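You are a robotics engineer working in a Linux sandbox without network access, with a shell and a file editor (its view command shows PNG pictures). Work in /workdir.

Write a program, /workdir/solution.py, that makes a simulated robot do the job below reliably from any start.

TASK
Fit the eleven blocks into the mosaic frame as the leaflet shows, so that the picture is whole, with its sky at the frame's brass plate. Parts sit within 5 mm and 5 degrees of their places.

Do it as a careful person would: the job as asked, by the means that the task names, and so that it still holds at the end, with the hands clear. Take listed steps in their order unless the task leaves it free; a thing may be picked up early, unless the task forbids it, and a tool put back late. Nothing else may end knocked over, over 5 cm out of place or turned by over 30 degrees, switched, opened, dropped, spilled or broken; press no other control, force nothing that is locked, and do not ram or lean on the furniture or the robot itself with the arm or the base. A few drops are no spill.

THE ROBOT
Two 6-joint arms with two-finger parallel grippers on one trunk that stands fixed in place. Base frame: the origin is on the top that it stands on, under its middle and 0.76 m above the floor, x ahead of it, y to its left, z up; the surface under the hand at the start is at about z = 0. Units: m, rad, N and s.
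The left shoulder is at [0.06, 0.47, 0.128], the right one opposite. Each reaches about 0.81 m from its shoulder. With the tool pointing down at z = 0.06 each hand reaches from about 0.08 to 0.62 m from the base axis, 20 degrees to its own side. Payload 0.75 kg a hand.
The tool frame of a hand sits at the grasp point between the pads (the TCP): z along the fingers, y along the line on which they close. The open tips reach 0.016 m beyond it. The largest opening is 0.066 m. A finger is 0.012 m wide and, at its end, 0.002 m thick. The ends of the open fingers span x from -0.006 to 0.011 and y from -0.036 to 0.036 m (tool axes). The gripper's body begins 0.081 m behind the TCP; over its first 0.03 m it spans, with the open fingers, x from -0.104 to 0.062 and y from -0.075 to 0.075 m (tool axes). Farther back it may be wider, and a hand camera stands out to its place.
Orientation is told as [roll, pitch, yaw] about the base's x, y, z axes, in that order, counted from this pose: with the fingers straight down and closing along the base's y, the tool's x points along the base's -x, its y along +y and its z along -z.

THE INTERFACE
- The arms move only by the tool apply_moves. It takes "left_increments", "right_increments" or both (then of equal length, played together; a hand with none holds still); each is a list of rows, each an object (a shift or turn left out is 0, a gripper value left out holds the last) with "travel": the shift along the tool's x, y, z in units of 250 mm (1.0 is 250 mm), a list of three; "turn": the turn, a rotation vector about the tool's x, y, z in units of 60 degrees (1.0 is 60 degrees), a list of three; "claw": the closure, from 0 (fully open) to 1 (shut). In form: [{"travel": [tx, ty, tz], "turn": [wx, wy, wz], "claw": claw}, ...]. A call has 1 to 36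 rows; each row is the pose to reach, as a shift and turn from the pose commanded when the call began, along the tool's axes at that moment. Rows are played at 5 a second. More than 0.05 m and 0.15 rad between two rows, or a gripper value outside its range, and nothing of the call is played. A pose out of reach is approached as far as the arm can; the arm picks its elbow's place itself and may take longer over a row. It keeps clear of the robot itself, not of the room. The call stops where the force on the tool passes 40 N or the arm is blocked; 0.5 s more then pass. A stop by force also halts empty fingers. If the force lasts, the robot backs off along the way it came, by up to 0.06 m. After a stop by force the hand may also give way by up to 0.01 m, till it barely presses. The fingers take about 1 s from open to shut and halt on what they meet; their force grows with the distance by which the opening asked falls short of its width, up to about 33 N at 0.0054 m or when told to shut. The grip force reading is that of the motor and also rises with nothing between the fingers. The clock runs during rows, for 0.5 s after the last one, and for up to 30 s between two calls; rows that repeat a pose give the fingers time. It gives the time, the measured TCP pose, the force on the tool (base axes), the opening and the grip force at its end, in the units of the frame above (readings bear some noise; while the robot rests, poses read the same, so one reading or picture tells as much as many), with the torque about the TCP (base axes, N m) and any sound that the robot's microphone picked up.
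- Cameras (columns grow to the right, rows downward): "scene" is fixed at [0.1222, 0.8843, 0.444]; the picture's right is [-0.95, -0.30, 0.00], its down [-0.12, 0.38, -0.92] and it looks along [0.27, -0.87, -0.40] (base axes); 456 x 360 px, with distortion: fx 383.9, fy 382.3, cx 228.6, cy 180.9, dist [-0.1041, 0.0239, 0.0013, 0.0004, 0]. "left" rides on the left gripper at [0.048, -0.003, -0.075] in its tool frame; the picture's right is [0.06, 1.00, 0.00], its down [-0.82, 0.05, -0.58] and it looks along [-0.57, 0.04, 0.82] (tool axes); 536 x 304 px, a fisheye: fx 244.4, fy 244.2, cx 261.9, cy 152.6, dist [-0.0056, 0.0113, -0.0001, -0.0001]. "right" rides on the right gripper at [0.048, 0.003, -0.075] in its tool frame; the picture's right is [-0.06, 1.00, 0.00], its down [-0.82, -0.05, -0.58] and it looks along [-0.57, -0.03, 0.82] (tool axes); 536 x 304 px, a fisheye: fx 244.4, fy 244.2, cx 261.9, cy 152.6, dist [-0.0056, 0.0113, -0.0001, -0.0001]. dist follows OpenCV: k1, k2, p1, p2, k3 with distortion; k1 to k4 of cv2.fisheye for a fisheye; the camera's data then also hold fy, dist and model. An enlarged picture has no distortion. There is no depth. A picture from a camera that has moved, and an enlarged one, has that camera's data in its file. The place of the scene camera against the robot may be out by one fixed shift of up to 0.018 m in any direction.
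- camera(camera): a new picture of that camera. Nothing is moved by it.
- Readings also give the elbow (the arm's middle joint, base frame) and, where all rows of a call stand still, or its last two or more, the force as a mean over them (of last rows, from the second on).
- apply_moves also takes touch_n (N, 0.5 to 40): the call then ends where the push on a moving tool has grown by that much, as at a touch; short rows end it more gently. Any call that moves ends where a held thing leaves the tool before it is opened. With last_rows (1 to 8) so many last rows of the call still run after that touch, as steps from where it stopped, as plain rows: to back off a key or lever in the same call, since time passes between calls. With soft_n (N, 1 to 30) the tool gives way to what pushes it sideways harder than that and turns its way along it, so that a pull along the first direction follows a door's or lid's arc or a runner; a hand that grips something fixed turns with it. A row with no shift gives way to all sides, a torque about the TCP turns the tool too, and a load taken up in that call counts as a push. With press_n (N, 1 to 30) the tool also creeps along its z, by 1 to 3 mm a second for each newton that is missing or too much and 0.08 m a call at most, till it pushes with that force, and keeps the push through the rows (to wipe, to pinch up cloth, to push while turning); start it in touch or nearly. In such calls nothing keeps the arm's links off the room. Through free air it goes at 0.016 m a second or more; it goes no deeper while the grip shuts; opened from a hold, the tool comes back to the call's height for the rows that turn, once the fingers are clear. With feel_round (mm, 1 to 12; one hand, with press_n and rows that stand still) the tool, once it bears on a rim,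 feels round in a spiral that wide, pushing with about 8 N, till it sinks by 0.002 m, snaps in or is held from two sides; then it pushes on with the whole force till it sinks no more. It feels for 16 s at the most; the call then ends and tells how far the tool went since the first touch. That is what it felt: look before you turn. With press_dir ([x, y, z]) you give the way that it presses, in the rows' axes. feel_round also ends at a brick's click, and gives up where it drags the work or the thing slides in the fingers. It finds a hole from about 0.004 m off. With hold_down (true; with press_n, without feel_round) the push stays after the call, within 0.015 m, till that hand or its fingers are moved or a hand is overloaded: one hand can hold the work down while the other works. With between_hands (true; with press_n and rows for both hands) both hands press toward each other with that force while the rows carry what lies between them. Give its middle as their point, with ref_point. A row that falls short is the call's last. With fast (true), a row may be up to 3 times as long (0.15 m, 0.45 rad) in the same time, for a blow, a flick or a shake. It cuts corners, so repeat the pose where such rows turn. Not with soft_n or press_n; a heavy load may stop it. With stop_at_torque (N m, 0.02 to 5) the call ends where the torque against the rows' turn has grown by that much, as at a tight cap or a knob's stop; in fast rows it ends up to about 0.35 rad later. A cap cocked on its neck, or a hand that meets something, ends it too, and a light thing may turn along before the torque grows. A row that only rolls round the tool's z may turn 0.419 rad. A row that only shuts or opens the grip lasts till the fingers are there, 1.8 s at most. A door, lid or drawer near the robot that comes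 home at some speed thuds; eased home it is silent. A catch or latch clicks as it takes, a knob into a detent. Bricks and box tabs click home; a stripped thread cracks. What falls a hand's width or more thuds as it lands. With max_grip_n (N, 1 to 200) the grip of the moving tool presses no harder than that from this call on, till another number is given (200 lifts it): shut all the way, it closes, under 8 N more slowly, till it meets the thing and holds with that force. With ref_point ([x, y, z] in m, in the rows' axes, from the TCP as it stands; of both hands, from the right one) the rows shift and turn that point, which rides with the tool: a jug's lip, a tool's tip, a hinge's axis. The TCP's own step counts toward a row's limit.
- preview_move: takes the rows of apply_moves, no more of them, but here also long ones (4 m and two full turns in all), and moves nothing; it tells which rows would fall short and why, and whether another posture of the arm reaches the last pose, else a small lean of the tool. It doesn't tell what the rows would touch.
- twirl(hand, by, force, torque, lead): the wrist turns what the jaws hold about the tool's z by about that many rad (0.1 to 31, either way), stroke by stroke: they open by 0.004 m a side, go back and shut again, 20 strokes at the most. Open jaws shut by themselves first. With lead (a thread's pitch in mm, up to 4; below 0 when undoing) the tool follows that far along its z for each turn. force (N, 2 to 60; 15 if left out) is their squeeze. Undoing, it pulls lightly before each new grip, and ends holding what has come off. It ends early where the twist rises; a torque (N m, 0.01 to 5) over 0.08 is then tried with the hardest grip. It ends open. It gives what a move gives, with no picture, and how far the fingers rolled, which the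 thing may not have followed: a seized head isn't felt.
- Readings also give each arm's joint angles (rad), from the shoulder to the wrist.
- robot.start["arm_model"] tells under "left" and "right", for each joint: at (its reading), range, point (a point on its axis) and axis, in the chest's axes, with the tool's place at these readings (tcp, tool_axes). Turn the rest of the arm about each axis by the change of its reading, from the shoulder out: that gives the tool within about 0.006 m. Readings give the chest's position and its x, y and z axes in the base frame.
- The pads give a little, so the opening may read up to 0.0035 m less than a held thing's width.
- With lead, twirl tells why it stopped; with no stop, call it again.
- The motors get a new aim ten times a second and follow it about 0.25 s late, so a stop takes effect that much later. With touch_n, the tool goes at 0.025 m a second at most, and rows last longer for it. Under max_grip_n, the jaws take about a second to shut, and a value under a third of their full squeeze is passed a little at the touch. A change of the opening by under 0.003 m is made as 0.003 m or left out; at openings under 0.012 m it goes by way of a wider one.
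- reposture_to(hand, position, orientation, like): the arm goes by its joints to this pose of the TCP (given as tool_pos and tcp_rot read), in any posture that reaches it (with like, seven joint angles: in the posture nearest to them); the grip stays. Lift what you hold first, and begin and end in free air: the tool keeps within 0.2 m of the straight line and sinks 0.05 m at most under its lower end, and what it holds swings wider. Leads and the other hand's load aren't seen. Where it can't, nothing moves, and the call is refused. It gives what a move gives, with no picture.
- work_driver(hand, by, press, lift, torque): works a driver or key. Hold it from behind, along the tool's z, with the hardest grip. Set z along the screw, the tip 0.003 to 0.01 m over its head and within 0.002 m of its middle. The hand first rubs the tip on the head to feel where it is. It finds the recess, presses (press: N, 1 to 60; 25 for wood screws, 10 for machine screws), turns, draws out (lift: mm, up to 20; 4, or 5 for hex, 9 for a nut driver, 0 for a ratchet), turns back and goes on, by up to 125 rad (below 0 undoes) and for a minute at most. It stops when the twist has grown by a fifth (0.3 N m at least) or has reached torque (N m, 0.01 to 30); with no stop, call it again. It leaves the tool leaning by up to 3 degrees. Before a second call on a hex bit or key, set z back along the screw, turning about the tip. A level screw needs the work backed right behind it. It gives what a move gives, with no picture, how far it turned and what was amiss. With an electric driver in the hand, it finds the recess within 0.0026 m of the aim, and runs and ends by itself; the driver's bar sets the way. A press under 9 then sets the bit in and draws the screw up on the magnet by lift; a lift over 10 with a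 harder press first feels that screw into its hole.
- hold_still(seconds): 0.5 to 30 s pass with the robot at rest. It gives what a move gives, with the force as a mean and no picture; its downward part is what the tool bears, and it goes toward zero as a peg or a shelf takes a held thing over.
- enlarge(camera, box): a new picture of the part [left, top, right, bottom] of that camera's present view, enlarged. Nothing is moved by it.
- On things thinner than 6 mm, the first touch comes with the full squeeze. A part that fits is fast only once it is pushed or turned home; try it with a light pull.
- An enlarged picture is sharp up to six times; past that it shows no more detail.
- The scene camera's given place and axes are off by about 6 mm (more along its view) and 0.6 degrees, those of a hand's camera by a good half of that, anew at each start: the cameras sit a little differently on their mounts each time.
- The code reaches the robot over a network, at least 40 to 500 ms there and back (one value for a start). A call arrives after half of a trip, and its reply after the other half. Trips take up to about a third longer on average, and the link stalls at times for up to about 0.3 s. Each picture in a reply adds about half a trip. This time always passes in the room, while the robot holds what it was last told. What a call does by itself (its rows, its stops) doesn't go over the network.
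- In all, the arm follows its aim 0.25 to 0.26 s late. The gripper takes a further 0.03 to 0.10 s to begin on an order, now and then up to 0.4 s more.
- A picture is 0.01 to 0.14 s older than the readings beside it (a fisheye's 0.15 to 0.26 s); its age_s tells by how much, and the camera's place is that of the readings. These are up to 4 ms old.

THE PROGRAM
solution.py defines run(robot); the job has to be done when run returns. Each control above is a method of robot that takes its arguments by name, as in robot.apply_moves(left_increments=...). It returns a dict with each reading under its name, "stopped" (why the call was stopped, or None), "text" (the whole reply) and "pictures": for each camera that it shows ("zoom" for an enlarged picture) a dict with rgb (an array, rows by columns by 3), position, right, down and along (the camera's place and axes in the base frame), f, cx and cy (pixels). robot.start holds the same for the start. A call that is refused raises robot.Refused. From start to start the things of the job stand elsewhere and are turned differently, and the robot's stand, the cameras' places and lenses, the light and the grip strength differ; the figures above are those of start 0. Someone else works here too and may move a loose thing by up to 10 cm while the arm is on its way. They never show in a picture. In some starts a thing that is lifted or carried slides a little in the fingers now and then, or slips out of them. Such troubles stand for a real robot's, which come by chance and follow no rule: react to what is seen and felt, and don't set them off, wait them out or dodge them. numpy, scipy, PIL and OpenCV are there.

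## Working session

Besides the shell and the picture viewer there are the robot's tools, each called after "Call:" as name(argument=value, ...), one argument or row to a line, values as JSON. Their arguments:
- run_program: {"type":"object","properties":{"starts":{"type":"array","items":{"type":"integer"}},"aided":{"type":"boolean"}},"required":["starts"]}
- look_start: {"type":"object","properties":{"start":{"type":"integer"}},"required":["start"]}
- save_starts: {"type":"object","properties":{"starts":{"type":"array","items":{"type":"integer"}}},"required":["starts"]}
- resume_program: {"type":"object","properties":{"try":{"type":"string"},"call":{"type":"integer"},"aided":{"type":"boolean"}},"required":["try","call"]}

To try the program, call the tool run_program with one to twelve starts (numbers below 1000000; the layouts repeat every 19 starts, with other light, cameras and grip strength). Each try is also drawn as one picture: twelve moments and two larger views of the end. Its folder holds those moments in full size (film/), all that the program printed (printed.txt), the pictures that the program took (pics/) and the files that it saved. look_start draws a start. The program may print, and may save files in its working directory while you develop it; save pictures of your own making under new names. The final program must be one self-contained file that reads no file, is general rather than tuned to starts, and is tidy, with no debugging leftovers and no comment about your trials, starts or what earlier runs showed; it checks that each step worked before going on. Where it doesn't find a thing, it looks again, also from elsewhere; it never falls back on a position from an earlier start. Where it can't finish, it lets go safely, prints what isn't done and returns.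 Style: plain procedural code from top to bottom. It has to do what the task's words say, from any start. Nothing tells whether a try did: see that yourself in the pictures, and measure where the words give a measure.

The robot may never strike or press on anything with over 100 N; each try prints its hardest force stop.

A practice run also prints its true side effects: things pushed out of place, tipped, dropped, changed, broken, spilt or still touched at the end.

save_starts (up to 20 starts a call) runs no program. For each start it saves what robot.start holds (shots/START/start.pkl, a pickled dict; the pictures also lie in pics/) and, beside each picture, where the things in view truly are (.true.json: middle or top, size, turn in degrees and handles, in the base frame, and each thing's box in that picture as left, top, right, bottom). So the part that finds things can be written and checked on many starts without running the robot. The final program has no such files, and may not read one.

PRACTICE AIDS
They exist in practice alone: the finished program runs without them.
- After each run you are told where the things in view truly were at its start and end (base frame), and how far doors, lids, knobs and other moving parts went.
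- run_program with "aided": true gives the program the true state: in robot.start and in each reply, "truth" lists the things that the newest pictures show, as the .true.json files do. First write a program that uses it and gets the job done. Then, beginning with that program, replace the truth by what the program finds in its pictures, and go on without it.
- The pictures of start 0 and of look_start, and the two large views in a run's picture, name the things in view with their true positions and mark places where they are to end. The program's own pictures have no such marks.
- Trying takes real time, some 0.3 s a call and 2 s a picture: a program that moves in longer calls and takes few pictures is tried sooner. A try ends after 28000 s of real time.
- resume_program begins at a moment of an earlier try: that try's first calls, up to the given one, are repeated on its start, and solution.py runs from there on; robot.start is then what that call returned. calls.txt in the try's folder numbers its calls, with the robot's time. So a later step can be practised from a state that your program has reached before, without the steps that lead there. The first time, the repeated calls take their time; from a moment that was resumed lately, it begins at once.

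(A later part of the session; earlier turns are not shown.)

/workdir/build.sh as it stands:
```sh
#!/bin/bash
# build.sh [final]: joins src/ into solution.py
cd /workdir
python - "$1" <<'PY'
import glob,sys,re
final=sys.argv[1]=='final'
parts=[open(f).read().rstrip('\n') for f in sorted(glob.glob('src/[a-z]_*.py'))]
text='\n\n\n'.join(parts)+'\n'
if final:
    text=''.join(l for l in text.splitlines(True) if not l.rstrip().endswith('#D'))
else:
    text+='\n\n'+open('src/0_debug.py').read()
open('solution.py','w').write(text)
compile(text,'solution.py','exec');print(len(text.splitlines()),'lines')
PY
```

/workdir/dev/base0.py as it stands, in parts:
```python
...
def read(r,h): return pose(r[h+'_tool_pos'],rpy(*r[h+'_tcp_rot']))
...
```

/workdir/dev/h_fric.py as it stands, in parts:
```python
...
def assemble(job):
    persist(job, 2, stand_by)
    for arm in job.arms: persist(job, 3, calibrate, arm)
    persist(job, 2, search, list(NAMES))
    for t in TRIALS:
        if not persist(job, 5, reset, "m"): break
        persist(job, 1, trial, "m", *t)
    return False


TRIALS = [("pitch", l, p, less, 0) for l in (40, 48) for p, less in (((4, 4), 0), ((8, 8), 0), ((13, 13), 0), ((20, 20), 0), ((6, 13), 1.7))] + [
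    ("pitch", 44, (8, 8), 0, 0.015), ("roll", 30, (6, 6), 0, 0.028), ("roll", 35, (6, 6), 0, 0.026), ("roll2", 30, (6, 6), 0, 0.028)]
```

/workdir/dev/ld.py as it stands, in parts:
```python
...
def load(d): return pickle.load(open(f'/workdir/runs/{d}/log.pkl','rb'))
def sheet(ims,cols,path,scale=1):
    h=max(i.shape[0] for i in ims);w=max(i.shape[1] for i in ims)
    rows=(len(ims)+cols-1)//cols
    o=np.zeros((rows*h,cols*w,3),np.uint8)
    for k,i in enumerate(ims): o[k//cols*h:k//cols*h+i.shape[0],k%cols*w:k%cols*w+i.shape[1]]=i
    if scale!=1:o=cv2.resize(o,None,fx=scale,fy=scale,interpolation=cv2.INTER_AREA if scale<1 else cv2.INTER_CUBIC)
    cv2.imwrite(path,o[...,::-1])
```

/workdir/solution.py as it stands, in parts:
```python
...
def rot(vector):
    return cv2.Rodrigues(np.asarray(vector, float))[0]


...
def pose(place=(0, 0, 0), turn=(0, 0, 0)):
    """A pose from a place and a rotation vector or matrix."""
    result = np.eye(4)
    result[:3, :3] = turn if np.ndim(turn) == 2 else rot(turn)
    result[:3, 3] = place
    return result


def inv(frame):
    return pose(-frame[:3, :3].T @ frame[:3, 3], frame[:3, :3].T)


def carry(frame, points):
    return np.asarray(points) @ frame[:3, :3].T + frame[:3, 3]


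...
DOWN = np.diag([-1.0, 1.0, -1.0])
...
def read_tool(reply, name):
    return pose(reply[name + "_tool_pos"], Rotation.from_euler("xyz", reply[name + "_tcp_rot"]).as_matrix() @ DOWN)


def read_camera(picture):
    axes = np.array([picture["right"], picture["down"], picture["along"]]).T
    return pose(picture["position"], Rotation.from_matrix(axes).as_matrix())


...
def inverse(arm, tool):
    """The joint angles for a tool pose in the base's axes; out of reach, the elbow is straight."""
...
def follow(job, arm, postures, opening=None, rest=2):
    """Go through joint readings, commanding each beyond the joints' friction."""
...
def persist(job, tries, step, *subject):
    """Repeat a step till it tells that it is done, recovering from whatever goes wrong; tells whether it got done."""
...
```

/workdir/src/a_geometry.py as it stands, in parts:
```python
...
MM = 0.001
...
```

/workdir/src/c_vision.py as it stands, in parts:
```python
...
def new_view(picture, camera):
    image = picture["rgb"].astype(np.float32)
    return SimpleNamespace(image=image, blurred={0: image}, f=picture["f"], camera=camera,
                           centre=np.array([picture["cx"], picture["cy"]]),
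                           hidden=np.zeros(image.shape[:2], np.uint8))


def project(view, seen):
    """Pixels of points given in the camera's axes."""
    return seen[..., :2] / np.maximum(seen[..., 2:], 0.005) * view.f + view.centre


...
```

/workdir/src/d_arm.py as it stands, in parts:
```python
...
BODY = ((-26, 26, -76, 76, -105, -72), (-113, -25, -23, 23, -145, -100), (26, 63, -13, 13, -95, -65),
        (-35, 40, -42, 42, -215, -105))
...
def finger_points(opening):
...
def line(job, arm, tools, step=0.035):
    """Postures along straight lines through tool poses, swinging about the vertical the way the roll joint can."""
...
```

Call:
run_program(
  starts=[228,247],
  aided=true,
)

```text
start 228: the program ran to its end; ended at 420 s after 184 calls; force stops 0; side effects: none; picture: runs/040_start228/film.png
truly, at the start (base frame, m): square mosaic block middle [0.257, -0.454, 0.01], turned -144.0 degrees; short mosaic block middle [0.407, -0.367, 0.019], turned -175.0 degrees; middling mosaic block middle [0.408, -0.27, 0.019], turned 92.0 degrees; corner mosaic block middle [0.209, -0.289, 0.015], turned -18.0 degrees; hook mosaic block middle [0.311, -0.197, 0.019], turned -89.0 degrees; tee mosaic block middle [0.408, 0.185, 0.019], turned 89.0 degrees; notched mosaic block middle [0.292, 0.273, 0.019], turned -88.0 degrees; thick mosaic block middle [0.408, -0.185, 0.019], turned 91.0 degrees; long mosaic block middle [0.303, 0.411, 0.018], turned 78.0 degrees; zigzag mosaic block middle [0.292, 0.185, 0.019], turned -92.0 degrees; boot mosaic block middle [0.408, 0.273, 0.019], turned 90.0 degrees; drying box door middle [0.501, -0.226, 0.127], turned to 0.0 degrees (shut 0.0, open 110.0); mosaic frame middle [0.35, 0.0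, 0.021], turned -90.0 degrees; mosaic work board middle [0.35, 0.0, 0.008], turned -90.0 degrees; mosaic leaflet middle [0.555, 0.18, 0.143], turned -90.0 degrees; drying box knob middle [0.494, -0.404, 0.08], turned to -35.0 degrees (shut -35.0, open 35.0)
truly, at the end (base frame, m): square mosaic block middle [0.257, -0.454, 0.01], turned -144.0 degrees; short mosaic block middle [0.407, -0.367, 0.019], turned -175.0 degrees; middling mosaic block middle [0.399, -0.27, 0.019], turned 180.0 degrees; corner mosaic block middle [0.209, -0.289, 0.015], turned -18.0 degrees; hook mosaic block middle [0.311, -0.197, 0.019], turned -89.0 degrees; tee mosaic block middle [0.408, 0.185, 0.019], turned 89.0 degrees; notched mosaic block middle [0.292, 0.273, 0.019], turned -88.0 degrees; thick mosaic block middle [0.408, -0.185, 0.019], turned 91.0 degrees; long mosaic block middle [0.303, 0.411, 0.018], turned 78.0 degrees; zigzag mosaic block middle [0.292, 0.185, 0.019], turned -92.0 degrees; boot mosaic block middle [0.408, 0.273, 0.019], turned 90.0 degrees; drying box plug middle [0.42, -0.598, 0.16], turned 180.0 degrees; paint cup middle [0.42, 0.45, 0.03], turned -90.0 degrees; drying box knob middle [0.494, -0.404, 0.08], turned to -35.0 degrees (shut -35.0, open 35.0); drying box door middle [0.501, -0.226, 0.127], turned to -0.0 degrees (shut 0.0, open 110.0); glue bowl middle [0.42, 0.565, 0.021], turned -90.0 degrees
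truly, parts that move: drying box door turns from 0 (shut) to 110 (open) degrees: 0 at the start, 0 to 0 on the way, -0 at the end; drying box knob turns from -35 (shut) to 35 (open) degrees: -35 at the start, -35 to -35 on the way, -35 at the end
110 SETBACK the middling block lies differently than was thought
113 SETBACK the middling block is not where it was
Not done: the picture was not seen whole. Blocks not in place: square, short, middling, corner, tee, hook, thick, notched, zigzag, long, boot. Last trouble: the middling block is not where it was.
184 END  worst 0.0 mm 0.0 deg

start 247: the program ran to its end; ended at 574 s after 323 calls; force stops 0; side effects: none; picture: runs/040_start247/film.png
truly, at the start (base frame, m): square mosaic block middle [0.257, -0.454, 0.01], turned -144.0 degrees; short mosaic block middle [0.407, -0.367, 0.019], turned -175.0 degrees; middling mosaic block middle [0.408, -0.27, 0.019], turned 92.0 degrees; corner mosaic block middle [0.209, -0.289, 0.015], turned -18.0 degrees; hook mosaic block middle [0.311, -0.197, 0.019], turned -89.0 degrees; tee mosaic block middle [0.408, 0.185, 0.019], turned 89.0 degrees; notched mosaic block middle [0.292, 0.273, 0.019], turned -88.0 degrees; thick mosaic block middle [0.408, -0.185, 0.019], turned 91.0 degrees; long mosaic block middle [0.303, 0.411, 0.018], turned 78.0 degrees; zigzag mosaic block middle [0.292, 0.185, 0.019], turned -92.0 degrees; boot mosaic block middle [0.408, 0.273, 0.019], turned 90.0 degrees; drying box door middle [0.501, -0.226, 0.127], turned to 0.0 degrees (shut 0.0, open 110.0); mosaic frame middle [0.35, 0.0, 0.021], turned -90.0 degrees; mosaic work board middle [0.35, 0.0, 0.008], turned -90.0 degrees; mosaic leaflet middle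 [0.555, 0.18, 0.143], turned -90.0 degrees; paint cup middle [0.42, 0.45, 0.03], turned -90.0 degrees
truly, at the end (base frame, m): square mosaic block middle [0.257, -0.454, 0.01], turned -144.0 degrees; short mosaic block middle [0.407, -0.367, 0.019], turned -175.0 degrees; middling mosaic block middle [0.365, -0.268, 0.019], turned 2.0 degrees; corner mosaic block middle [0.209, -0.289, 0.015], turned -18.0 degrees; hook mosaic block middle [0.298, -0.192, 0.019], turned -99.0 degrees; tee mosaic block middle [0.408, 0.185, 0.019], turned 89.0 degrees; notched mosaic block middle [0.292, 0.273, 0.019], turned -88.0 degrees; thick mosaic block middle [0.408, -0.185, 0.019], turned 91.0 degrees; long mosaic block middle [0.303, 0.412, 0.018], turned 78.0 degrees; zigzag mosaic block middle [0.292, 0.185, 0.019], turned -92.0 degrees; boot mosaic block middle [0.408, 0.273, 0.019], turned 90.0 degrees; drying box plug middle [0.42, -0.598, 0.16], turned 180.0 degrees; paint cup middle [0.42, 0.45, 0.03], turned -90.0 degrees; drying box knob middle [0.494, -0.404, 0.08], turned to -35.0 degrees (shut -35.0, open 35.0); drying box door middle [0.501, -0.226, 0.127], turned to 0.0 degrees (shut 0.0, open 110.0); glue bowl middle [0.42, 0.565, 0.021], turned -90.0 degrees
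truly, parts that move: drying box door turns from 0 (shut) to 110 (open) degrees: 0 at the start, 0 to 0 on the way, 0 at the end; drying box knob turns from -35 (shut) to 35 (open) degrees: -35 at the start, -35 to -35 on the way, -35 at the end
186 SETBACK the middling block is not where it was
Not done: the picture was not seen whole. Blocks not in place: square, short, middling, corner, tee, hook, thick, notched, zigzag, long, boot. Last trouble: the middling block is not where it was.
323 END  worst 0.0 mm 0.0 deg
```

```bash
cd /workdir; for s in 228 247; do echo == $s; grep -E "TRIAL" runs/040_start$s/say.txt | cut -d' ' -f4- | cut -c1-200; done
```

```text
== 228
pitch 40 (4, 4) 0 0 to 0 at [2.2 1.6 0.9] finger [-27.2 -1.9 -2.6] block [-2.0 1.0 0.0] yaw 0.0 tilt 0 [-0.4, -2.1, 9.5] [3.6, 3.0, -2.6]
pitch 40 (8, 8) 0 0 to 0 at [4.0 2.4 0.5] finger [-27.7 -1.6 -2.5] block [-1.0 0.0 0.0] yaw 0.0 tilt 0 [-3.6, -2.2, 14.4] [1.3, 1.2, 3.5]
pitch 40 (13, 13) 0 0 to 0 at [6.1 2.8 0.3] finger [-29.9 -1.4 -7.1] block [5.0 4.0 0.0] yaw 0.0 tilt 0 [-4.0, -2.0, 19.0] [1.2, 1.2, 2.5]
pitch 40 (20, 20) 0 0 to 0 at [8.6 5.6 0.2] finger [-22.8 -1.0 0.9] block [-1.0 2.0 4.0] yaw -359.0 tilt 90 [-8.2, -4.4, 27.4] [2.3, 1.0, 19.4]
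== 247
pitch 40 (4, 4) 0 0 to 0 at [1.7 0.5 -0.9] finger [-24.7 -0.2 0.1] block [-19.0 0.0 0.0] yaw 0.0 tilt 0 [-0.4, 0.1, 7.4] [7.1, 4.9, -0.2]
pitch 40 (8, 8) 0 0 to 0 at [3.2 1.3 -1.2] finger [-23.2 -0.1 0.2] block [-19.0 1.0 0.0] yaw 0.0 tilt 0 [-1.7, -0.4, 12.6] [7.1, 4.1, 2.5]
pitch 40 (13, 13) 0 0 to 0 at [5.8 3.0 -1.2] finger [-21.4 -1.0 0.3] block [-19.0 1.0 0.0] yaw -4.0 tilt 0 [-4.7, -2.9, 19.4] [8.8, 3.2, 9.2]
pitch 40 (20, 20) 0 0 to 0 at [8.2 4.4 -1.6] finger [-19.8 -2.2 0.5] block [-16.0 2.0 0.0] yaw 0.0 tilt 0 [-6.4, -3.0, 25.7] [9.6, 3.5, 14.5]
pitch 40 (6, 13) 1.7 0 to 0 at [1.9 1.4 -0.9] finger [-17.9 0.5 -1.0] block [-16.0 1.0 0.0] yaw -360.0 tilt 0 [-0.7, 1.1, 8.0] [-0.4, -1.6, 9.7]
pitch 48 (4, 4) 0 0 to -20 at [0.8 1.7 -0.8] finger [-26.5 -1.8 -3.2] block [-1.0 -1.0 0.0] yaw 1.0 tilt 0 [1.7, 1.1, 6.3] [4.2, 5.1, -4.5]
pitch 48 (8, 8) 0 0 to -20 at [3.0 2.4 -1.2] finger [-28.7 -1.8 -4.8] block [1.0 0.0 0.0] yaw 2.0 tilt 0 [1.0, -0.2, 12.1] [3.6, 4.1, -3.6]
pitch 48 (13, 13) 0 0 to -20 at [5.0 3.1 -1.3] finger [-30.4 -1.4 -5.0] block [2.0 1.0 0.0] yaw 4.0 tilt 0 [-1.2, -0.8, 18.3] [0.6, 1.3, 2.8]
pitch 48 (20, 20) 0 0 to -20 at [8.1 5.4 -1.5] finger [-31.5 3.3 -2.7] block [-5.0 -5.0 4.0] yaw 29.0 tilt 90 [-1.5, -1.8, 25.9] [2.7, 3.8, 2.5]
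pitch 48 (6, 13) 1.7 0 to -10 at [2.2 1.9 -0.4] finger [-19.8 -0.1 -0.5] block [-18.0 -2.0 0.0] yaw 0.0 tilt 0 [-0.5, -0.5, 9.3] [2.2, -0.2, 5.5]
pitch 44 (8, 8) 0 0.015 to 0 at [2.3 2.2 -0.5] finger [-23.3 -0.8 0.4] block [-17.0 0.0 0.0] yaw -1.0 tilt 0 [-2.7, -2.6, 13.3] [6.3, 3.5, 3.0]
roll 30 (6, 6) 0 0.028 to 0 at [1.8 1.2 -1.9] finger [-25.9 -1.3 -0.2] block [-19.0 -1.0 0.0] yaw 0.0 tilt 0 [-0.4, 0.4, 9.7] [4.0, 1.7, 0.5]
roll 35 (6, 6) 0 0.026 to 0 at [2.2 1.1 -1.8] finger [-25.2 -0.5 0.3] block [-18.0 0.0 0.0] yaw 0.0 tilt 0 [-0.4, 0.6, 7.6] [5.6, 4.0, 0.7]
roll2 30 (6, 6) 0 0.028 to 10 at [3.5 1.8 -0.2] finger [-23.7 -0.7 0.5] block [-18.0 0.0 0.0] yaw 2.0 tilt 0 [-1.9, -0.3, 11.1] [7.4, 5.1, 1.1]
```

```bash
cd /workdir; python - <<'E'
s=open('dev/h_fric.py').read()
i=s.index('TRIALS = ')
s=s[:i]+'''TRIALS = [("roll", 30, (6, 6), 0, 0.028), ("roll", 38, (6, 6), 0, 0.024), ("roll2", 33, (6, 6), 0, 0.026), ("roll", 33, (10, 10), 0, 0.026), ("roll", 20, (6, 6), 0, 0.03),
          ("pitch", 44, (8, 8), 0, 0.015), ("pitch", 40, (8, 8), 0, 0), ("pitch", 34, (8, 8), 0, 0), ("pitch", 28, (8, 8), 0, 0), ("pitch", 20, (8, 8), 0, 0), ("pitch", 34, (8, 8), 0, 0.015), ("roll", 45, (6, 6), 0, 0.02)]
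'''
s=s.replace('persist(job, 5, reset','persist(job, 8, reset')
open('dev/h_fric.py','w').write(s)
E
./build.sh; cat dev/h_fric.py >> solution.py
```

```text
2160 lines
```

Call:
run_program(
  starts=[228,266,285],
  aided=true,
)

```text
start 228: the program ran to its end; ended at 403 s after 219 calls; force stops 0; side effects: none; picture: runs/041_start228/film.png
truly, at the start (base frame, m): square mosaic block middle [0.257, -0.454, 0.01], turned -144.0 degrees; short mosaic block middle [0.407, -0.367, 0.019], turned -175.0 degrees; middling mosaic block middle [0.408, -0.27, 0.019], turned 92.0 degrees; corner mosaic block middle [0.209, -0.289, 0.015], turned -18.0 degrees; hook mosaic block middle [0.311, -0.197, 0.019], turned -89.0 degrees; tee mosaic block middle [0.408, 0.185, 0.019], turned 89.0 degrees; notched mosaic block middle [0.292, 0.273, 0.019], turned -88.0 degrees; thick mosaic block middle [0.408, -0.185, 0.019], turned 91.0 degrees; long mosaic block middle [0.303, 0.411, 0.018], turned 78.0 degrees; zigzag mosaic block middle [0.292, 0.185, 0.019], turned -92.0 degrees; boot mosaic block middle [0.408, 0.273, 0.019], turned 90.0 degrees; drying box door middle [0.501, -0.226, 0.127], turned to 0.0 degrees (shut 0.0, open 110.0); mosaic frame middle [0.35, 0.0, 0.021], turned -90.0 degrees; mosaic work board middle [0.35, 0.0, 0.008], turned -90.0 degrees; mosaic leaflet middle [0.555, 0.18, 0.143], turned -90.0 degrees; drying box knob middle [0.494, -0.404, 0.08], turned to -35.0 degrees (shut -35.0, open 35.0)
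truly, at the end (base frame, m): square mosaic block middle [0.257, -0.454, 0.01], turned -144.0 degrees; short mosaic block middle [0.407, -0.367, 0.019], turned -175.0 degrees; middling mosaic block middle [0.401, -0.269, 0.019], turned 180.0 degrees; corner mosaic block middle [0.209, -0.289, 0.015], turned -18.0 degrees; hook mosaic block middle [0.292, -0.191, 0.019], turned -101.0 degrees; tee mosaic block middle [0.408, 0.185, 0.019], turned 89.0 degrees; notched mosaic block middle [0.292, 0.273, 0.019], turned -88.0 degrees; thick mosaic block middle [0.408, -0.185, 0.019], turned 91.0 degrees; long mosaic block middle [0.303, 0.412, 0.018], turned 78.0 degrees; zigzag mosaic block middle [0.292, 0.185, 0.019], turned -92.0 degrees; boot mosaic block middle [0.408, 0.273, 0.019], turned 90.0 degrees; paint cup middle [0.42, 0.45, 0.03], turned -90.0 degrees; drying box plug middle [0.42, -0.598, 0.16], turned 180.0 degrees; drying box knob middle [0.494, -0.404, 0.08], turned to -35.0 degrees (shut -35.0, open 35.0); drying box door middle [0.501, -0.226, 0.127], turned to 0.0 degrees (shut 0.0, open 110.0); glue bowl middle [0.42, 0.565, 0.021], turned -90.0 degrees
truly, parts that move: drying box door turns from 0 (shut) to 110 (open) degrees: 0 at the start, 0 to 0 on the way, 0 at the end; drying box knob turns from -35 (shut) to 35 (open) degrees: -35 at the start, -35 to -35 on the way, -35 at the end
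215 SETBACK the right arm was stopped: stopped in row 5 (right hand): the held thing left the tool; the commanded pose is now the measured one
Not done: the picture was not seen whole. Blocks not in place: square, short, middling, corner, tee, hook, thick, notched, zigzag, long, boot. Last trouble: the right arm was stopped: stopped in row 5 (right hand): the held thing left the tool; the commanded pose is now the measured one.
219 END  worst 0.0 mm 0.0 deg

start 266: the program ran to its end; ended at 393 s after 201 calls; force stops 0; side effects: none; picture: runs/041_start266/film.png
truly, at the start (base frame, m): square mosaic block middle [0.257, -0.454, 0.01], turned -144.0 degrees; short mosaic block middle [0.407, -0.367, 0.019], turned -175.0 degrees; middling mosaic block middle [0.408, -0.27, 0.019], turned 92.0 degrees; corner mosaic block middle [0.209, -0.289, 0.015], turned -18.0 degrees; hook mosaic block middle [0.311, -0.197, 0.019], turned -89.0 degrees; tee mosaic block middle [0.408, 0.185, 0.019], turned 89.0 degrees; notched mosaic block middle [0.292, 0.273, 0.019], turned -88.0 degrees; thick mosaic block middle [0.408, -0.185, 0.019], turned 91.0 degrees; long mosaic block middle [0.303, 0.411, 0.018], turned 78.0 degrees; zigzag mosaic block middle [0.292, 0.185, 0.019], turned -92.0 degrees; boot mosaic block middle [0.408, 0.273, 0.019], turned 90.0 degrees; mosaic frame middle [0.35, 0.0, 0.021], turned -90.0 degrees; mosaic leaflet middle [0.555, 0.18, 0.143], turned -90.0 degrees; mosaic work board middle [0.35, 0.0, 0.008], turned -90.0 degrees; drying box door middle [0.501, -0.226, 0.127], turned to 0.0 degrees (shut 0.0, open 110.0); press screw middle [0.72, 0.169, 0.203], turned to 0.0 degrees (shut 0.0, open 1620.0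)
truly, at the end (base frame, m): square mosaic block middle [0.257, -0.454, 0.01], turned -144.0 degrees; short mosaic block middle [0.407, -0.367, 0.019], turned -175.0 degrees; middling mosaic block middle [0.388, -0.261, 0.019], turned 180.0 degrees; corner mosaic block middle [0.209, -0.289, 0.015], turned -18.0 degrees; hook mosaic block middle [0.311, -0.197, 0.019], turned -89.0 degrees; tee mosaic block middle [0.408, 0.185, 0.019], turned 89.0 degrees; notched mosaic block middle [0.292, 0.273, 0.019], turned -88.0 degrees; thick mosaic block middle [0.408, -0.185, 0.019], turned 91.0 degrees; long mosaic block middle [0.303, 0.412, 0.018], turned 78.0 degrees; zigzag mosaic block middle [0.292, 0.185, 0.019], turned -92.0 degrees; boot mosaic block middle [0.408, 0.273, 0.019], turned 90.0 degrees; paint cup middle [0.42, 0.45, 0.03], turned -90.0 degrees; drying box plug middle [0.42, -0.598, 0.16], turned 180.0 degrees; drying box knob middle [0.494, -0.404, 0.08], turned to -35.0 degrees (shut -35.0, open 35.0); drying box door middle [0.501, -0.226, 0.127], turned to 0.0 degrees (shut 0.0, open 110.0); glue bowl middle [0.42, 0.565, 0.021], turned -90.0 degrees
truly, parts that move: drying box door turns from 0 (shut) to 110 (open) degrees: 0 at the start, 0 to 0 on the way, 0 at the end; press screw turns from 0 (shut) to 1620 (open) degrees: 0 at the start, 0 to 0 on the way, 0 at the end; drying box knob turns from -35 (shut) to 35 (open) degrees: -35 at the start, -35 to -35 on the way, -35 at the end
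40 SETBACK the middling block lies differently than was thought
197 SETBACK the right arm was stopped: stopped in row 4 (right hand): the held thing left the tool; the commanded pose is now the measured one
Not done: the picture was not seen whole. Blocks not in place: square, short, middling, corner, tee, hook, thick, notched, zigzag, long, boot. Last trouble: the right arm was stopped: stopped in row 4 (right hand): the held thing left the tool; the commanded pose is now the measured one.
201 END  worst 0.0 mm 0.0 deg

start 285: the program ran to its end; ended at 394 s after 220 calls; force stops 0; side effects: none; picture: runs/041_start285/film.png
truly, at the start (base frame, m): square mosaic block middle [0.257, -0.454, 0.01], turned -144.0 degrees; short mosaic block middle [0.407, -0.367, 0.019], turned -175.0 degrees; middling mosaic block middle [0.408, -0.27, 0.019], turned 92.0 degrees; corner mosaic block middle [0.209, -0.289, 0.015], turned -18.0 degrees; hook mosaic block middle [0.311, -0.197, 0.019], turned -89.0 degrees; tee mosaic block middle [0.408, 0.185, 0.019], turned 89.0 degrees; notched mosaic block middle [0.292, 0.273, 0.019], turned -88.0 degrees; thick mosaic block middle [0.408, -0.185, 0.019], turned 91.0 degrees; long mosaic block middle [0.303, 0.411, 0.018], turned 78.0 degrees; zigzag mosaic block middle [0.292, 0.185, 0.019], turned -92.0 degrees; boot mosaic block middle [0.408, 0.273, 0.019], turned 90.0 degrees; mosaic leaflet middle [0.555, 0.18, 0.143], turned -90.0 degrees; drying box door middle [0.501, -0.226, 0.127], turned to 0.0 degrees (shut 0.0, open 110.0); mosaic frame middle [0.35, 0.0, 0.021], turned -90.0 degrees; mosaic work board middle [0.35, 0.0, 0.008], turned -90.0 degrees; paint cup middle [0.42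, 0.45, 0.03], turned -90.0 degrees
truly, at the end (base frame, m): square mosaic block middle [0.257, -0.454, 0.01], turned -144.0 degrees; short mosaic block middle [0.407, -0.367, 0.019], turned -175.0 degrees; middling mosaic block middle [0.398, -0.262, 0.019], turned -180.0 degrees; corner mosaic block middle [0.209, -0.289, 0.015], turned -18.0 degrees; hook mosaic block middle [0.311, -0.197, 0.019], turned -89.0 degrees; tee mosaic block middle [0.408, 0.185, 0.019], turned 89.0 degrees; notched mosaic block middle [0.292, 0.273, 0.019], turned -88.0 degrees; thick mosaic block middle [0.408, -0.185, 0.019], turned 91.0 degrees; long mosaic block middle [0.303, 0.412, 0.018], turned 78.0 degrees; zigzag mosaic block middle [0.292, 0.185, 0.019], turned -92.0 degrees; boot mosaic block middle [0.408, 0.273, 0.019], turned 90.0 degrees; paint cup middle [0.42, 0.45, 0.03], turned -90.0 degrees; drying box plug middle [0.42, -0.598, 0.16], turned 180.0 degrees; drying box knob middle [0.494, -0.404, 0.08], turned to -35.0 degrees (shut -35.0, open 35.0); drying box door middle [0.501, -0.226, 0.127], turned to 0.0 degrees (shut 0.0, open 110.0); glue bowl middle [0.42, 0.565, 0.021], turned -90.0 degrees
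truly, parts that move: drying box door turns from 0 (shut) to 110 (open) degrees: 0 at the start, 0 to 0 on the way, 0 at the end; drying box knob turns from -35 (shut) to 35 (open) degrees: -35 at the start, -35 to -35 on the way, -35 at the end
16 SETBACK the left camera did not find the frame and its own fingers
Not done: the picture was not seen whole. Blocks not in place: square, short, middling, corner, tee, hook, thick, notched, zigzag, long, boot. Last trouble: the left camera did not find the frame and its own fingers.
220 END  worst 0.0 mm 0.0 deg
```

```bash
cd /workdir; for s in 228 266 285; do echo == $s; grep -E "TRIAL" runs/041_start$s/say.txt | cut -d' ' -f4- | cut -c1-200; done
```

```text
== 228
roll 30 (6, 6) 0 0.028 to 0 at [2.9 0.8 -0.5] finger [-28.1 -0.2 -1.2] block [-1.0 1.0 0.0] yaw 0.0 tilt 0 [-1.8, 0.9, 10.2] [2.6, 1.2, 0.7]
roll 38 (6, 6) 0 0.024 to 0 at [1.8 1.6 -1.1] finger [-25.4 -0.3 0.1] block [-1.0 0.0 0.0] yaw 0.0 tilt 0 [-1.0, 0.5, 10.0] [1.9, 2.0, 3.8]
roll2 33 (6, 6) 0 0.026 to -20 at [1.2 2.3 -1.5] finger [-24.4 -0.6 0.7] block [-2.0 1.0 0.0] yaw 0.0 tilt 0 [-0.7, 1.1, 10.3] [3.6, 2.7, 3.0]
roll 33 (10, 10) 0 0.026 to 0 at [4.4 1.3 -0.7] finger [-22.1 0.8 0.1] block [-21.0 1.0 0.0] yaw -360.0 tilt 0 [-2.2, -1.0, 15.9] [7.7, 3.0, 4.7]
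roll 20 (6, 6) 0 0.03 to 0 at [2.0 1.2 -0.5] finger [-23.8 0.2 1.4] block [-5.0 0.0 0.0] yaw 0.0 tilt 0 [-1.1, -0.7, 12.5] [3.9, 2.3, 6.5]
pitch 44 (8, 8) 0 0.015 to 0 at [4.3 2.8 0.6] finger [-28.5 -1.7 -3.6] block [-1.0 2.0 0.0] yaw 359.0 tilt 0 [-2.7, -1.4, 15.0] [1.5, 1.3, 2.6]
pitch 40 (8, 8) 0 0 to 0 at [3.7 2.9 0.8] finger [-28.4 -1.3 -3.2] block [-1.0 1.0 0.0] yaw 0.0 tilt 0 [-1.8, -3.2, 15.0] [1.0, 1.0, 1.9]
pitch 34 (8, 8) 0 0 to 0 at [3.1 2.5 0.7] finger [-28.5 -1.1 -4.2] block [-1.0 1.0 0.0] yaw 0.0 tilt 0 [-3.8, -1.0, 16.6] [0.3, 0.4, 0.9]
pitch 28 (8, 8) 0 0 to 0 at [3.1 3.1 0.6] finger [-27.4 -0.6 -3.2] block [-2.0 1.0 0.0] yaw 0.0 tilt 0 [-2.1, -0.4, 15.8] [1.4, 0.8, 1.2]
pitch 20 (8, 8) 0 0 to 0 at [4.1 2.5 0.8] finger [-21.9 0.5 1.1] block [-6.0 1.0 0.0] yaw 0.0 tilt 0 [-3.1, -2.1, 18.5] [6.1, 3.2, 6.8]
pitch 34 (8, 8) 0 0.015 to 0 at [3.3 2.7 0.3] finger [-23.9 0.1 1.1] block [-4.0 1.0 0.0] yaw 0.0 tilt 0 [-3.0, 0.1, 16.4] [2.1, 1.5, 10.2]
== 266
roll 30 (6, 6) 0 0.028 to 0 at [2.4 1.3 -1.0] finger [-24.9 -0.3 0.5] block [0.0 0.0 0.0] yaw 0.0 tilt 0 [-1.2, 0.4, 9.5] [3.2, 2.6, 4.4]
roll 38 (6, 6) 0 0.024 to 0 at [1.7 1.5 -1.6] finger [-25.3 -0.1 0.4] block [-1.0 1.0 0.0] yaw 0.0 tilt 0 [-1.3, -0.8, 7.3] [3.3, 2.7, 1.3]
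roll2 33 (6, 6) 0 0.026 to -20 at [1.6 1.1 0.2] finger [-25.7 0.4 -0.4] block [-2.0 0.0 0.0] yaw -1.0 tilt 0 [-2.7, -0.7, 13.2] [2.4, 2.5, 2.5]
roll 33 (10, 10) 0 0.026 to 0 at [3.0 1.6 -1.7] finger [-24.1 0.3 1.0] block [0.0 1.0 0.0] yaw 0.0 tilt 0 [-3.3, 0.5, 13.7] [2.1, 1.6, 8.4]
roll 20 (6, 6) 0 0.03 to 0 at [2.6 1.4 -1.2] finger [-25.4 0.5 1.1] block [-1.0 0.0 0.0] yaw 0.0 tilt 0 [-0.8, 0.5, 13.9] [3.2, 3.6, 7.1]
pitch 44 (8, 8) 0 0.015 to 0 at [4.1 1.6 -0.4] finger [-28.3 -0.8 -2.9] block [1.0 1.0 0.0] yaw 0.0 tilt 0 [-1.5, -0.4, 12.7] [2.5, 2.0, 0.2]
pitch 40 (8, 8) 0 0 to 0 at [3.2 2.0 -0.2] finger [-25.6 0.7 0.1] block [-2.0 0.0 0.0] yaw 0.0 tilt 0 [-2.2, -1.7, 14.6] [1.0, 0.6, 5.8]
pitch 34 (8, 8) 0 0 to 0 at [2.7 2.7 -0.1] finger [-23.3 -0.3 0.6] block [-4.0 1.0 0.0] yaw 0.0 tilt 0 [-1.5, -0.8, 13.8] [2.1, 1.4, 8.0]
pitch 28 (8, 8) 0 0 to 0 at [3.3 2.2 -0.3] finger [-28.7 -1.5 -4.6] block [0.0 1.0 0.0] yaw 0.0 tilt 0 [-1.7, -0.9, 14.9] [2.7, 2.5, 0.4]
pitch 20 (8, 8) 0 0 to 0 at [3.2 2.6 0.5] finger [-21.0 -0.8 1.8] block [-8.0 0.0 0.0] yaw 0.0 tilt 0 [-2.1, -0.6, 18.2] [6.2, 3.1, 9.6]
pitch 34 (8, 8) 0 0.015 to 0 at [3.3 2.6 -0.7] finger [-28.1 -1.9 -3.2] block [-1.0 0.0 0.0] yaw 0.0 tilt 0 [-2.7, -1.6, 14.2] [2.8, 2.1, 1.3]
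== 285
roll 30 (6, 6) 0 0.028 to 0 at [1.8 1.9 -1.6] finger [-26.8 -1.0 -2.2] block [-1.0 0.0 0.0] yaw 0.0 tilt 0 [-2.9, 0.7, 11.8] [5.1, 3.2, -0.8]
roll 38 (6, 6) 0 0.024 to 0 at [2.2 0.9 -1.7] finger [-27.3 0.5 -1.2] block [0.0 0.0 0.0] yaw 0.0 tilt 0 [-0.6, 0.8, 8.0] [2.7, 3.3, -2.6]
roll2 33 (6, 6) 0 0.026 to -20 at [2.6 1.8 -0.8] finger [-26.7 0.1 -0.6] block [-3.0 0.0 0.0] yaw 0.0 tilt 0 [-1.9, 0.6, 10.7] [3.1, 2.9, 1.8]
roll 33 (10, 10) 0 0.026 to 0 at [4.3 2.2 -1.7] finger [-29.1 -0.5 -1.2] block [1.0 1.0 0.0] yaw 0.0 tilt 0 [-2.4, -0.5, 14.3] [1.7, 1.2, 2.0]
roll 20 (6, 6) 0 0.03 to 0 at [2.0 1.7 -0.9] finger [-27.1 -1.5 -3.9] block [-1.0 0.0 0.0] yaw 0.0 tilt 0 [-1.3, 0.3, 10.6] [5.7, 4.4, -1.1]
pitch 44 (8, 8) 0 0.015 to 0 at [5.1 4.1 0.2] finger [-28.6 -2.7 -2.5] block [0.0 1.0 0.0] yaw 0.0 tilt 0 [-2.7, -0.9, 13.9] [1.9, 1.3, 1.7]
pitch 40 (8, 8) 0 0 to 0 at [3.5 2.4 0.6] finger [-27.3 -1.0 -2.3] block [-1.0 0.0 0.0] yaw 360.0 tilt 0 [-1.2, 0.2, 12.6] [1.1, 1.1, 1.9]
pitch 34 (8, 8) 0 0 to 0 at [3.1 2.1 -0.0] finger [-26.8 -0.4 -2.7] block [-1.0 1.0 0.0] yaw 0.0 tilt 0 [-1.8, -0.7, 14.3] [1.6, 1.6, 1.1]
pitch 28 (8, 8) 0 0 to 0 at [3.8 1.7 0.4] finger [-28.5 1.1 -2.8] block [-1.0 0.0 0.0] yaw -360.0 tilt 0 [-1.8, -1.3, 15.3] [3.5, 3.3, 1.3]
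pitch 20 (8, 8) 0 0 to 0 at [4.4 1.7 0.6] finger [-25.5 1.1 -0.3] block [-3.0 1.0 0.0] yaw 359.0 tilt 0 [-1.6, -1.2, 15.3] [5.6, 3.5, 5.9]
pitch 34 (8, 8) 0 0.015 to 0 at [3.5 1.9 -0.0] finger [-27.2 -1.0 -3.5] block [1.0 0.0 0.0] yaw 1.0 tilt 0 [-2.7, -1.1, 14.0] [1.7, 1.7, 0.6]
roll 45 (6, 6) 0 0.02 to 0 at [0.2 3.1 -2.2] finger [-24.6 -1.6 -2.9] block [5.0 1.0 0.0] yaw -360.0 tilt 0 [-1.4, -1.6, 7.0] [5.8, 5.0, -2.2]
```

```bash
cd /workdir
cat > dev/h_body.py <<'E'


def assemble(job):
    persist(job, 2, stand_by)
    arm, lens = job.arms[0], job.robot.start["pictures"]["scene"]
    eye = read_camera(lens)
    out = []
    for yaw, opening in ((2.0, 0.066), (2.0, 0.042), (2.0, 0), (0.43, 0.042), (-1.14, 0.042)):
        tool = pose([0.33, 0.42, 0.30], rot([0, 0, yaw]) @ DOWN)
        follow(job, arm, np.linspace(arm.joints, inverse(arm, tool), 12)[1:], opening, 6)
        c = carry(inv(eye), tool[:3, 3] + [0, 0, 0.07]); u, v = c[:2] / c[2] * lens["f"] + [lens["cx"], lens["cy"]]
        r = job.robot.enlarge(camera="scene", box=[int(u - 95), max(int(v - 85), 0), int(u + 95), int(v + 85)])
        out.append((r["pictures"]["zoom"], read_tool(r, "left"), arm.width))
    pickle.dump(out, open("body.pkl", "wb"))
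    return False
E
./build.sh; cat dev/h_body.py >> solution.py
```

```text
2160 lines
```

Call:
run_program(
  starts=[228],
  aided=true,
)

```text
start 228: the program crashed; ended at 11 s after 5 calls; force stops 0; side effects: none; picture: runs/042_start228/film.png
truly, at the start (base frame, m): square mosaic block middle [0.257, -0.454, 0.01], turned -144.0 degrees; short mosaic block middle [0.407, -0.367, 0.019], turned -175.0 degrees; middling mosaic block middle [0.408, -0.27, 0.019], turned 92.0 degrees; corner mosaic block middle [0.209, -0.289, 0.015], turned -18.0 degrees; hook mosaic block middle [0.311, -0.197, 0.019], turned -89.0 degrees; tee mosaic block middle [0.408, 0.185, 0.019], turned 89.0 degrees; notched mosaic block middle [0.292, 0.273, 0.019], turned -88.0 degrees; thick mosaic block middle [0.408, -0.185, 0.019], turned 91.0 degrees; long mosaic block middle [0.303, 0.411, 0.018], turned 78.0 degrees; zigzag mosaic block middle [0.292, 0.185, 0.019], turned -92.0 degrees; boot mosaic block middle [0.408, 0.273, 0.019], turned 90.0 degrees; drying box door middle [0.501, -0.226, 0.127], turned to 0.0 degrees (shut 0.0, open 110.0); mosaic frame middle [0.35, 0.0, 0.021], turned -90.0 degrees; mosaic work board middle [0.35, 0.0, 0.008], turned -90.0 degrees; mosaic leaflet middle [0.555, 0.18, 0.143], turned -90.0 degrees; drying box knob middle [0.494, -0.404, 0.08], turned to -35.0 degrees (shut -35.0, open 35.0)
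truly, at the end (base frame, m): square mosaic block middle [0.257, -0.454, 0.01], turned -144.0 degrees; short mosaic block middle [0.407, -0.367, 0.019], turned -175.0 degrees; middling mosaic block middle [0.408, -0.27, 0.019], turned 92.0 degrees; corner mosaic block middle [0.209, -0.289, 0.015], turned -18.0 degrees; hook mosaic block middle [0.311, -0.197, 0.019], turned -89.0 degrees; tee mosaic block middle [0.408, 0.185, 0.019], turned 89.0 degrees; notched mosaic block middle [0.292, 0.273, 0.019], turned -88.0 degrees; thick mosaic block middle [0.408, -0.185, 0.019], turned 91.0 degrees; long mosaic block middle [0.303, 0.411, 0.018], turned 78.0 degrees; zigzag mosaic block middle [0.292, 0.185, 0.019], turned -92.0 degrees; boot mosaic block middle [0.408, 0.273, 0.019], turned 90.0 degrees; drying box knob middle [0.494, -0.404, 0.08], turned to -35.0 degrees (shut -35.0, open 35.0); drying box plug middle [0.42, -0.598, 0.16], turned 180.0 degrees; drying box door middle [0.501, -0.226, 0.127], turned to 0.0 degrees (shut 0.0, open 110.0); paint cup middle [0.42, 0.45, 0.03], turned -90.0 degrees; drying box cord middle [0.471, -0.54, 0.031]
truly, parts that move: drying box door turns from 0 (shut) to 110 (open) degrees: 0 at the start, 0 to 0 on the way, 0 at the end; drying box knob turns from -35 (shut) to 35 (open) degrees: -35 at the start, -35 to -35 on the way, -35 at the end
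Traceback (most recent call last):
  File "solution.py", line 2124, in run
    whole = assemble(job)
  File "solution.py", line 2173, in assemble
    out.append((r["pictures"]["zoom"], read_tool(r, "left"), arm.width))
                                       ~~~~~~~~~^^^^^^^^^^^
  File "solution.py", line 746, in read_tool
    return pose(reply[name + "_tool_pos"], Rotation.from_euler("xyz", reply[name + "_tcp_rot"]).as_matrix() @ DOWN)
                ~~~~~^^^^^^^^^^^^^^^^^^^^
KeyError: 'left_tool_pos'
```

```bash
cd /workdir/dev; cat > t32.py <<'E'
from lib import *
ims=[]
for p,tool,w in pickle.load(open(glob.glob('../runs/042_start228/body.pkl')[0],'rb')):
    v=new_view(p,read_camera(p));im=p['rgb'].copy()
    for r in BODY:
        r=np.reshape(r,(3,2))*MM
        C=np.array([[r[0,i],r[1,j],r[2,k]] for i in (0,1) for j in (0,1) for k in (0,1)])
        px=project(v,carry(inv(v.camera)@tool,C))
        for a in range(8):
            for b in (1,2,4):
                if a&b: cv2.line(im,tuple(np.int32(px[a])),tuple(np.int32(px[a^b])),(255,0,0),1)
    for a in project(v,carry(inv(v.camera)@tool,finger_points(w))): cv2.circle(im,tuple(np.int32(a)),1,(0,255,0),-1)
    im=np.uint8(255*(im/255.)**.6)
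    print(im.shape);ims.append(cv2.resize(im,(600,540)))
sheet(ims,3,'../v/a.png',1)
E
python t32.py
```

```text
Traceback (most recent call last):
  File "/workdir/dev/t32.py", line 3, in <module>
    for p,tool,w in pickle.load(open(glob.glob('../runs/042_start228/body.pkl')[0],'rb')):
                                     ~~~~~~~~~~~~~~~~~~~~~~~~~~~~~~~~~~~~~~~~~~^^^
IndexError: list index out of range
```

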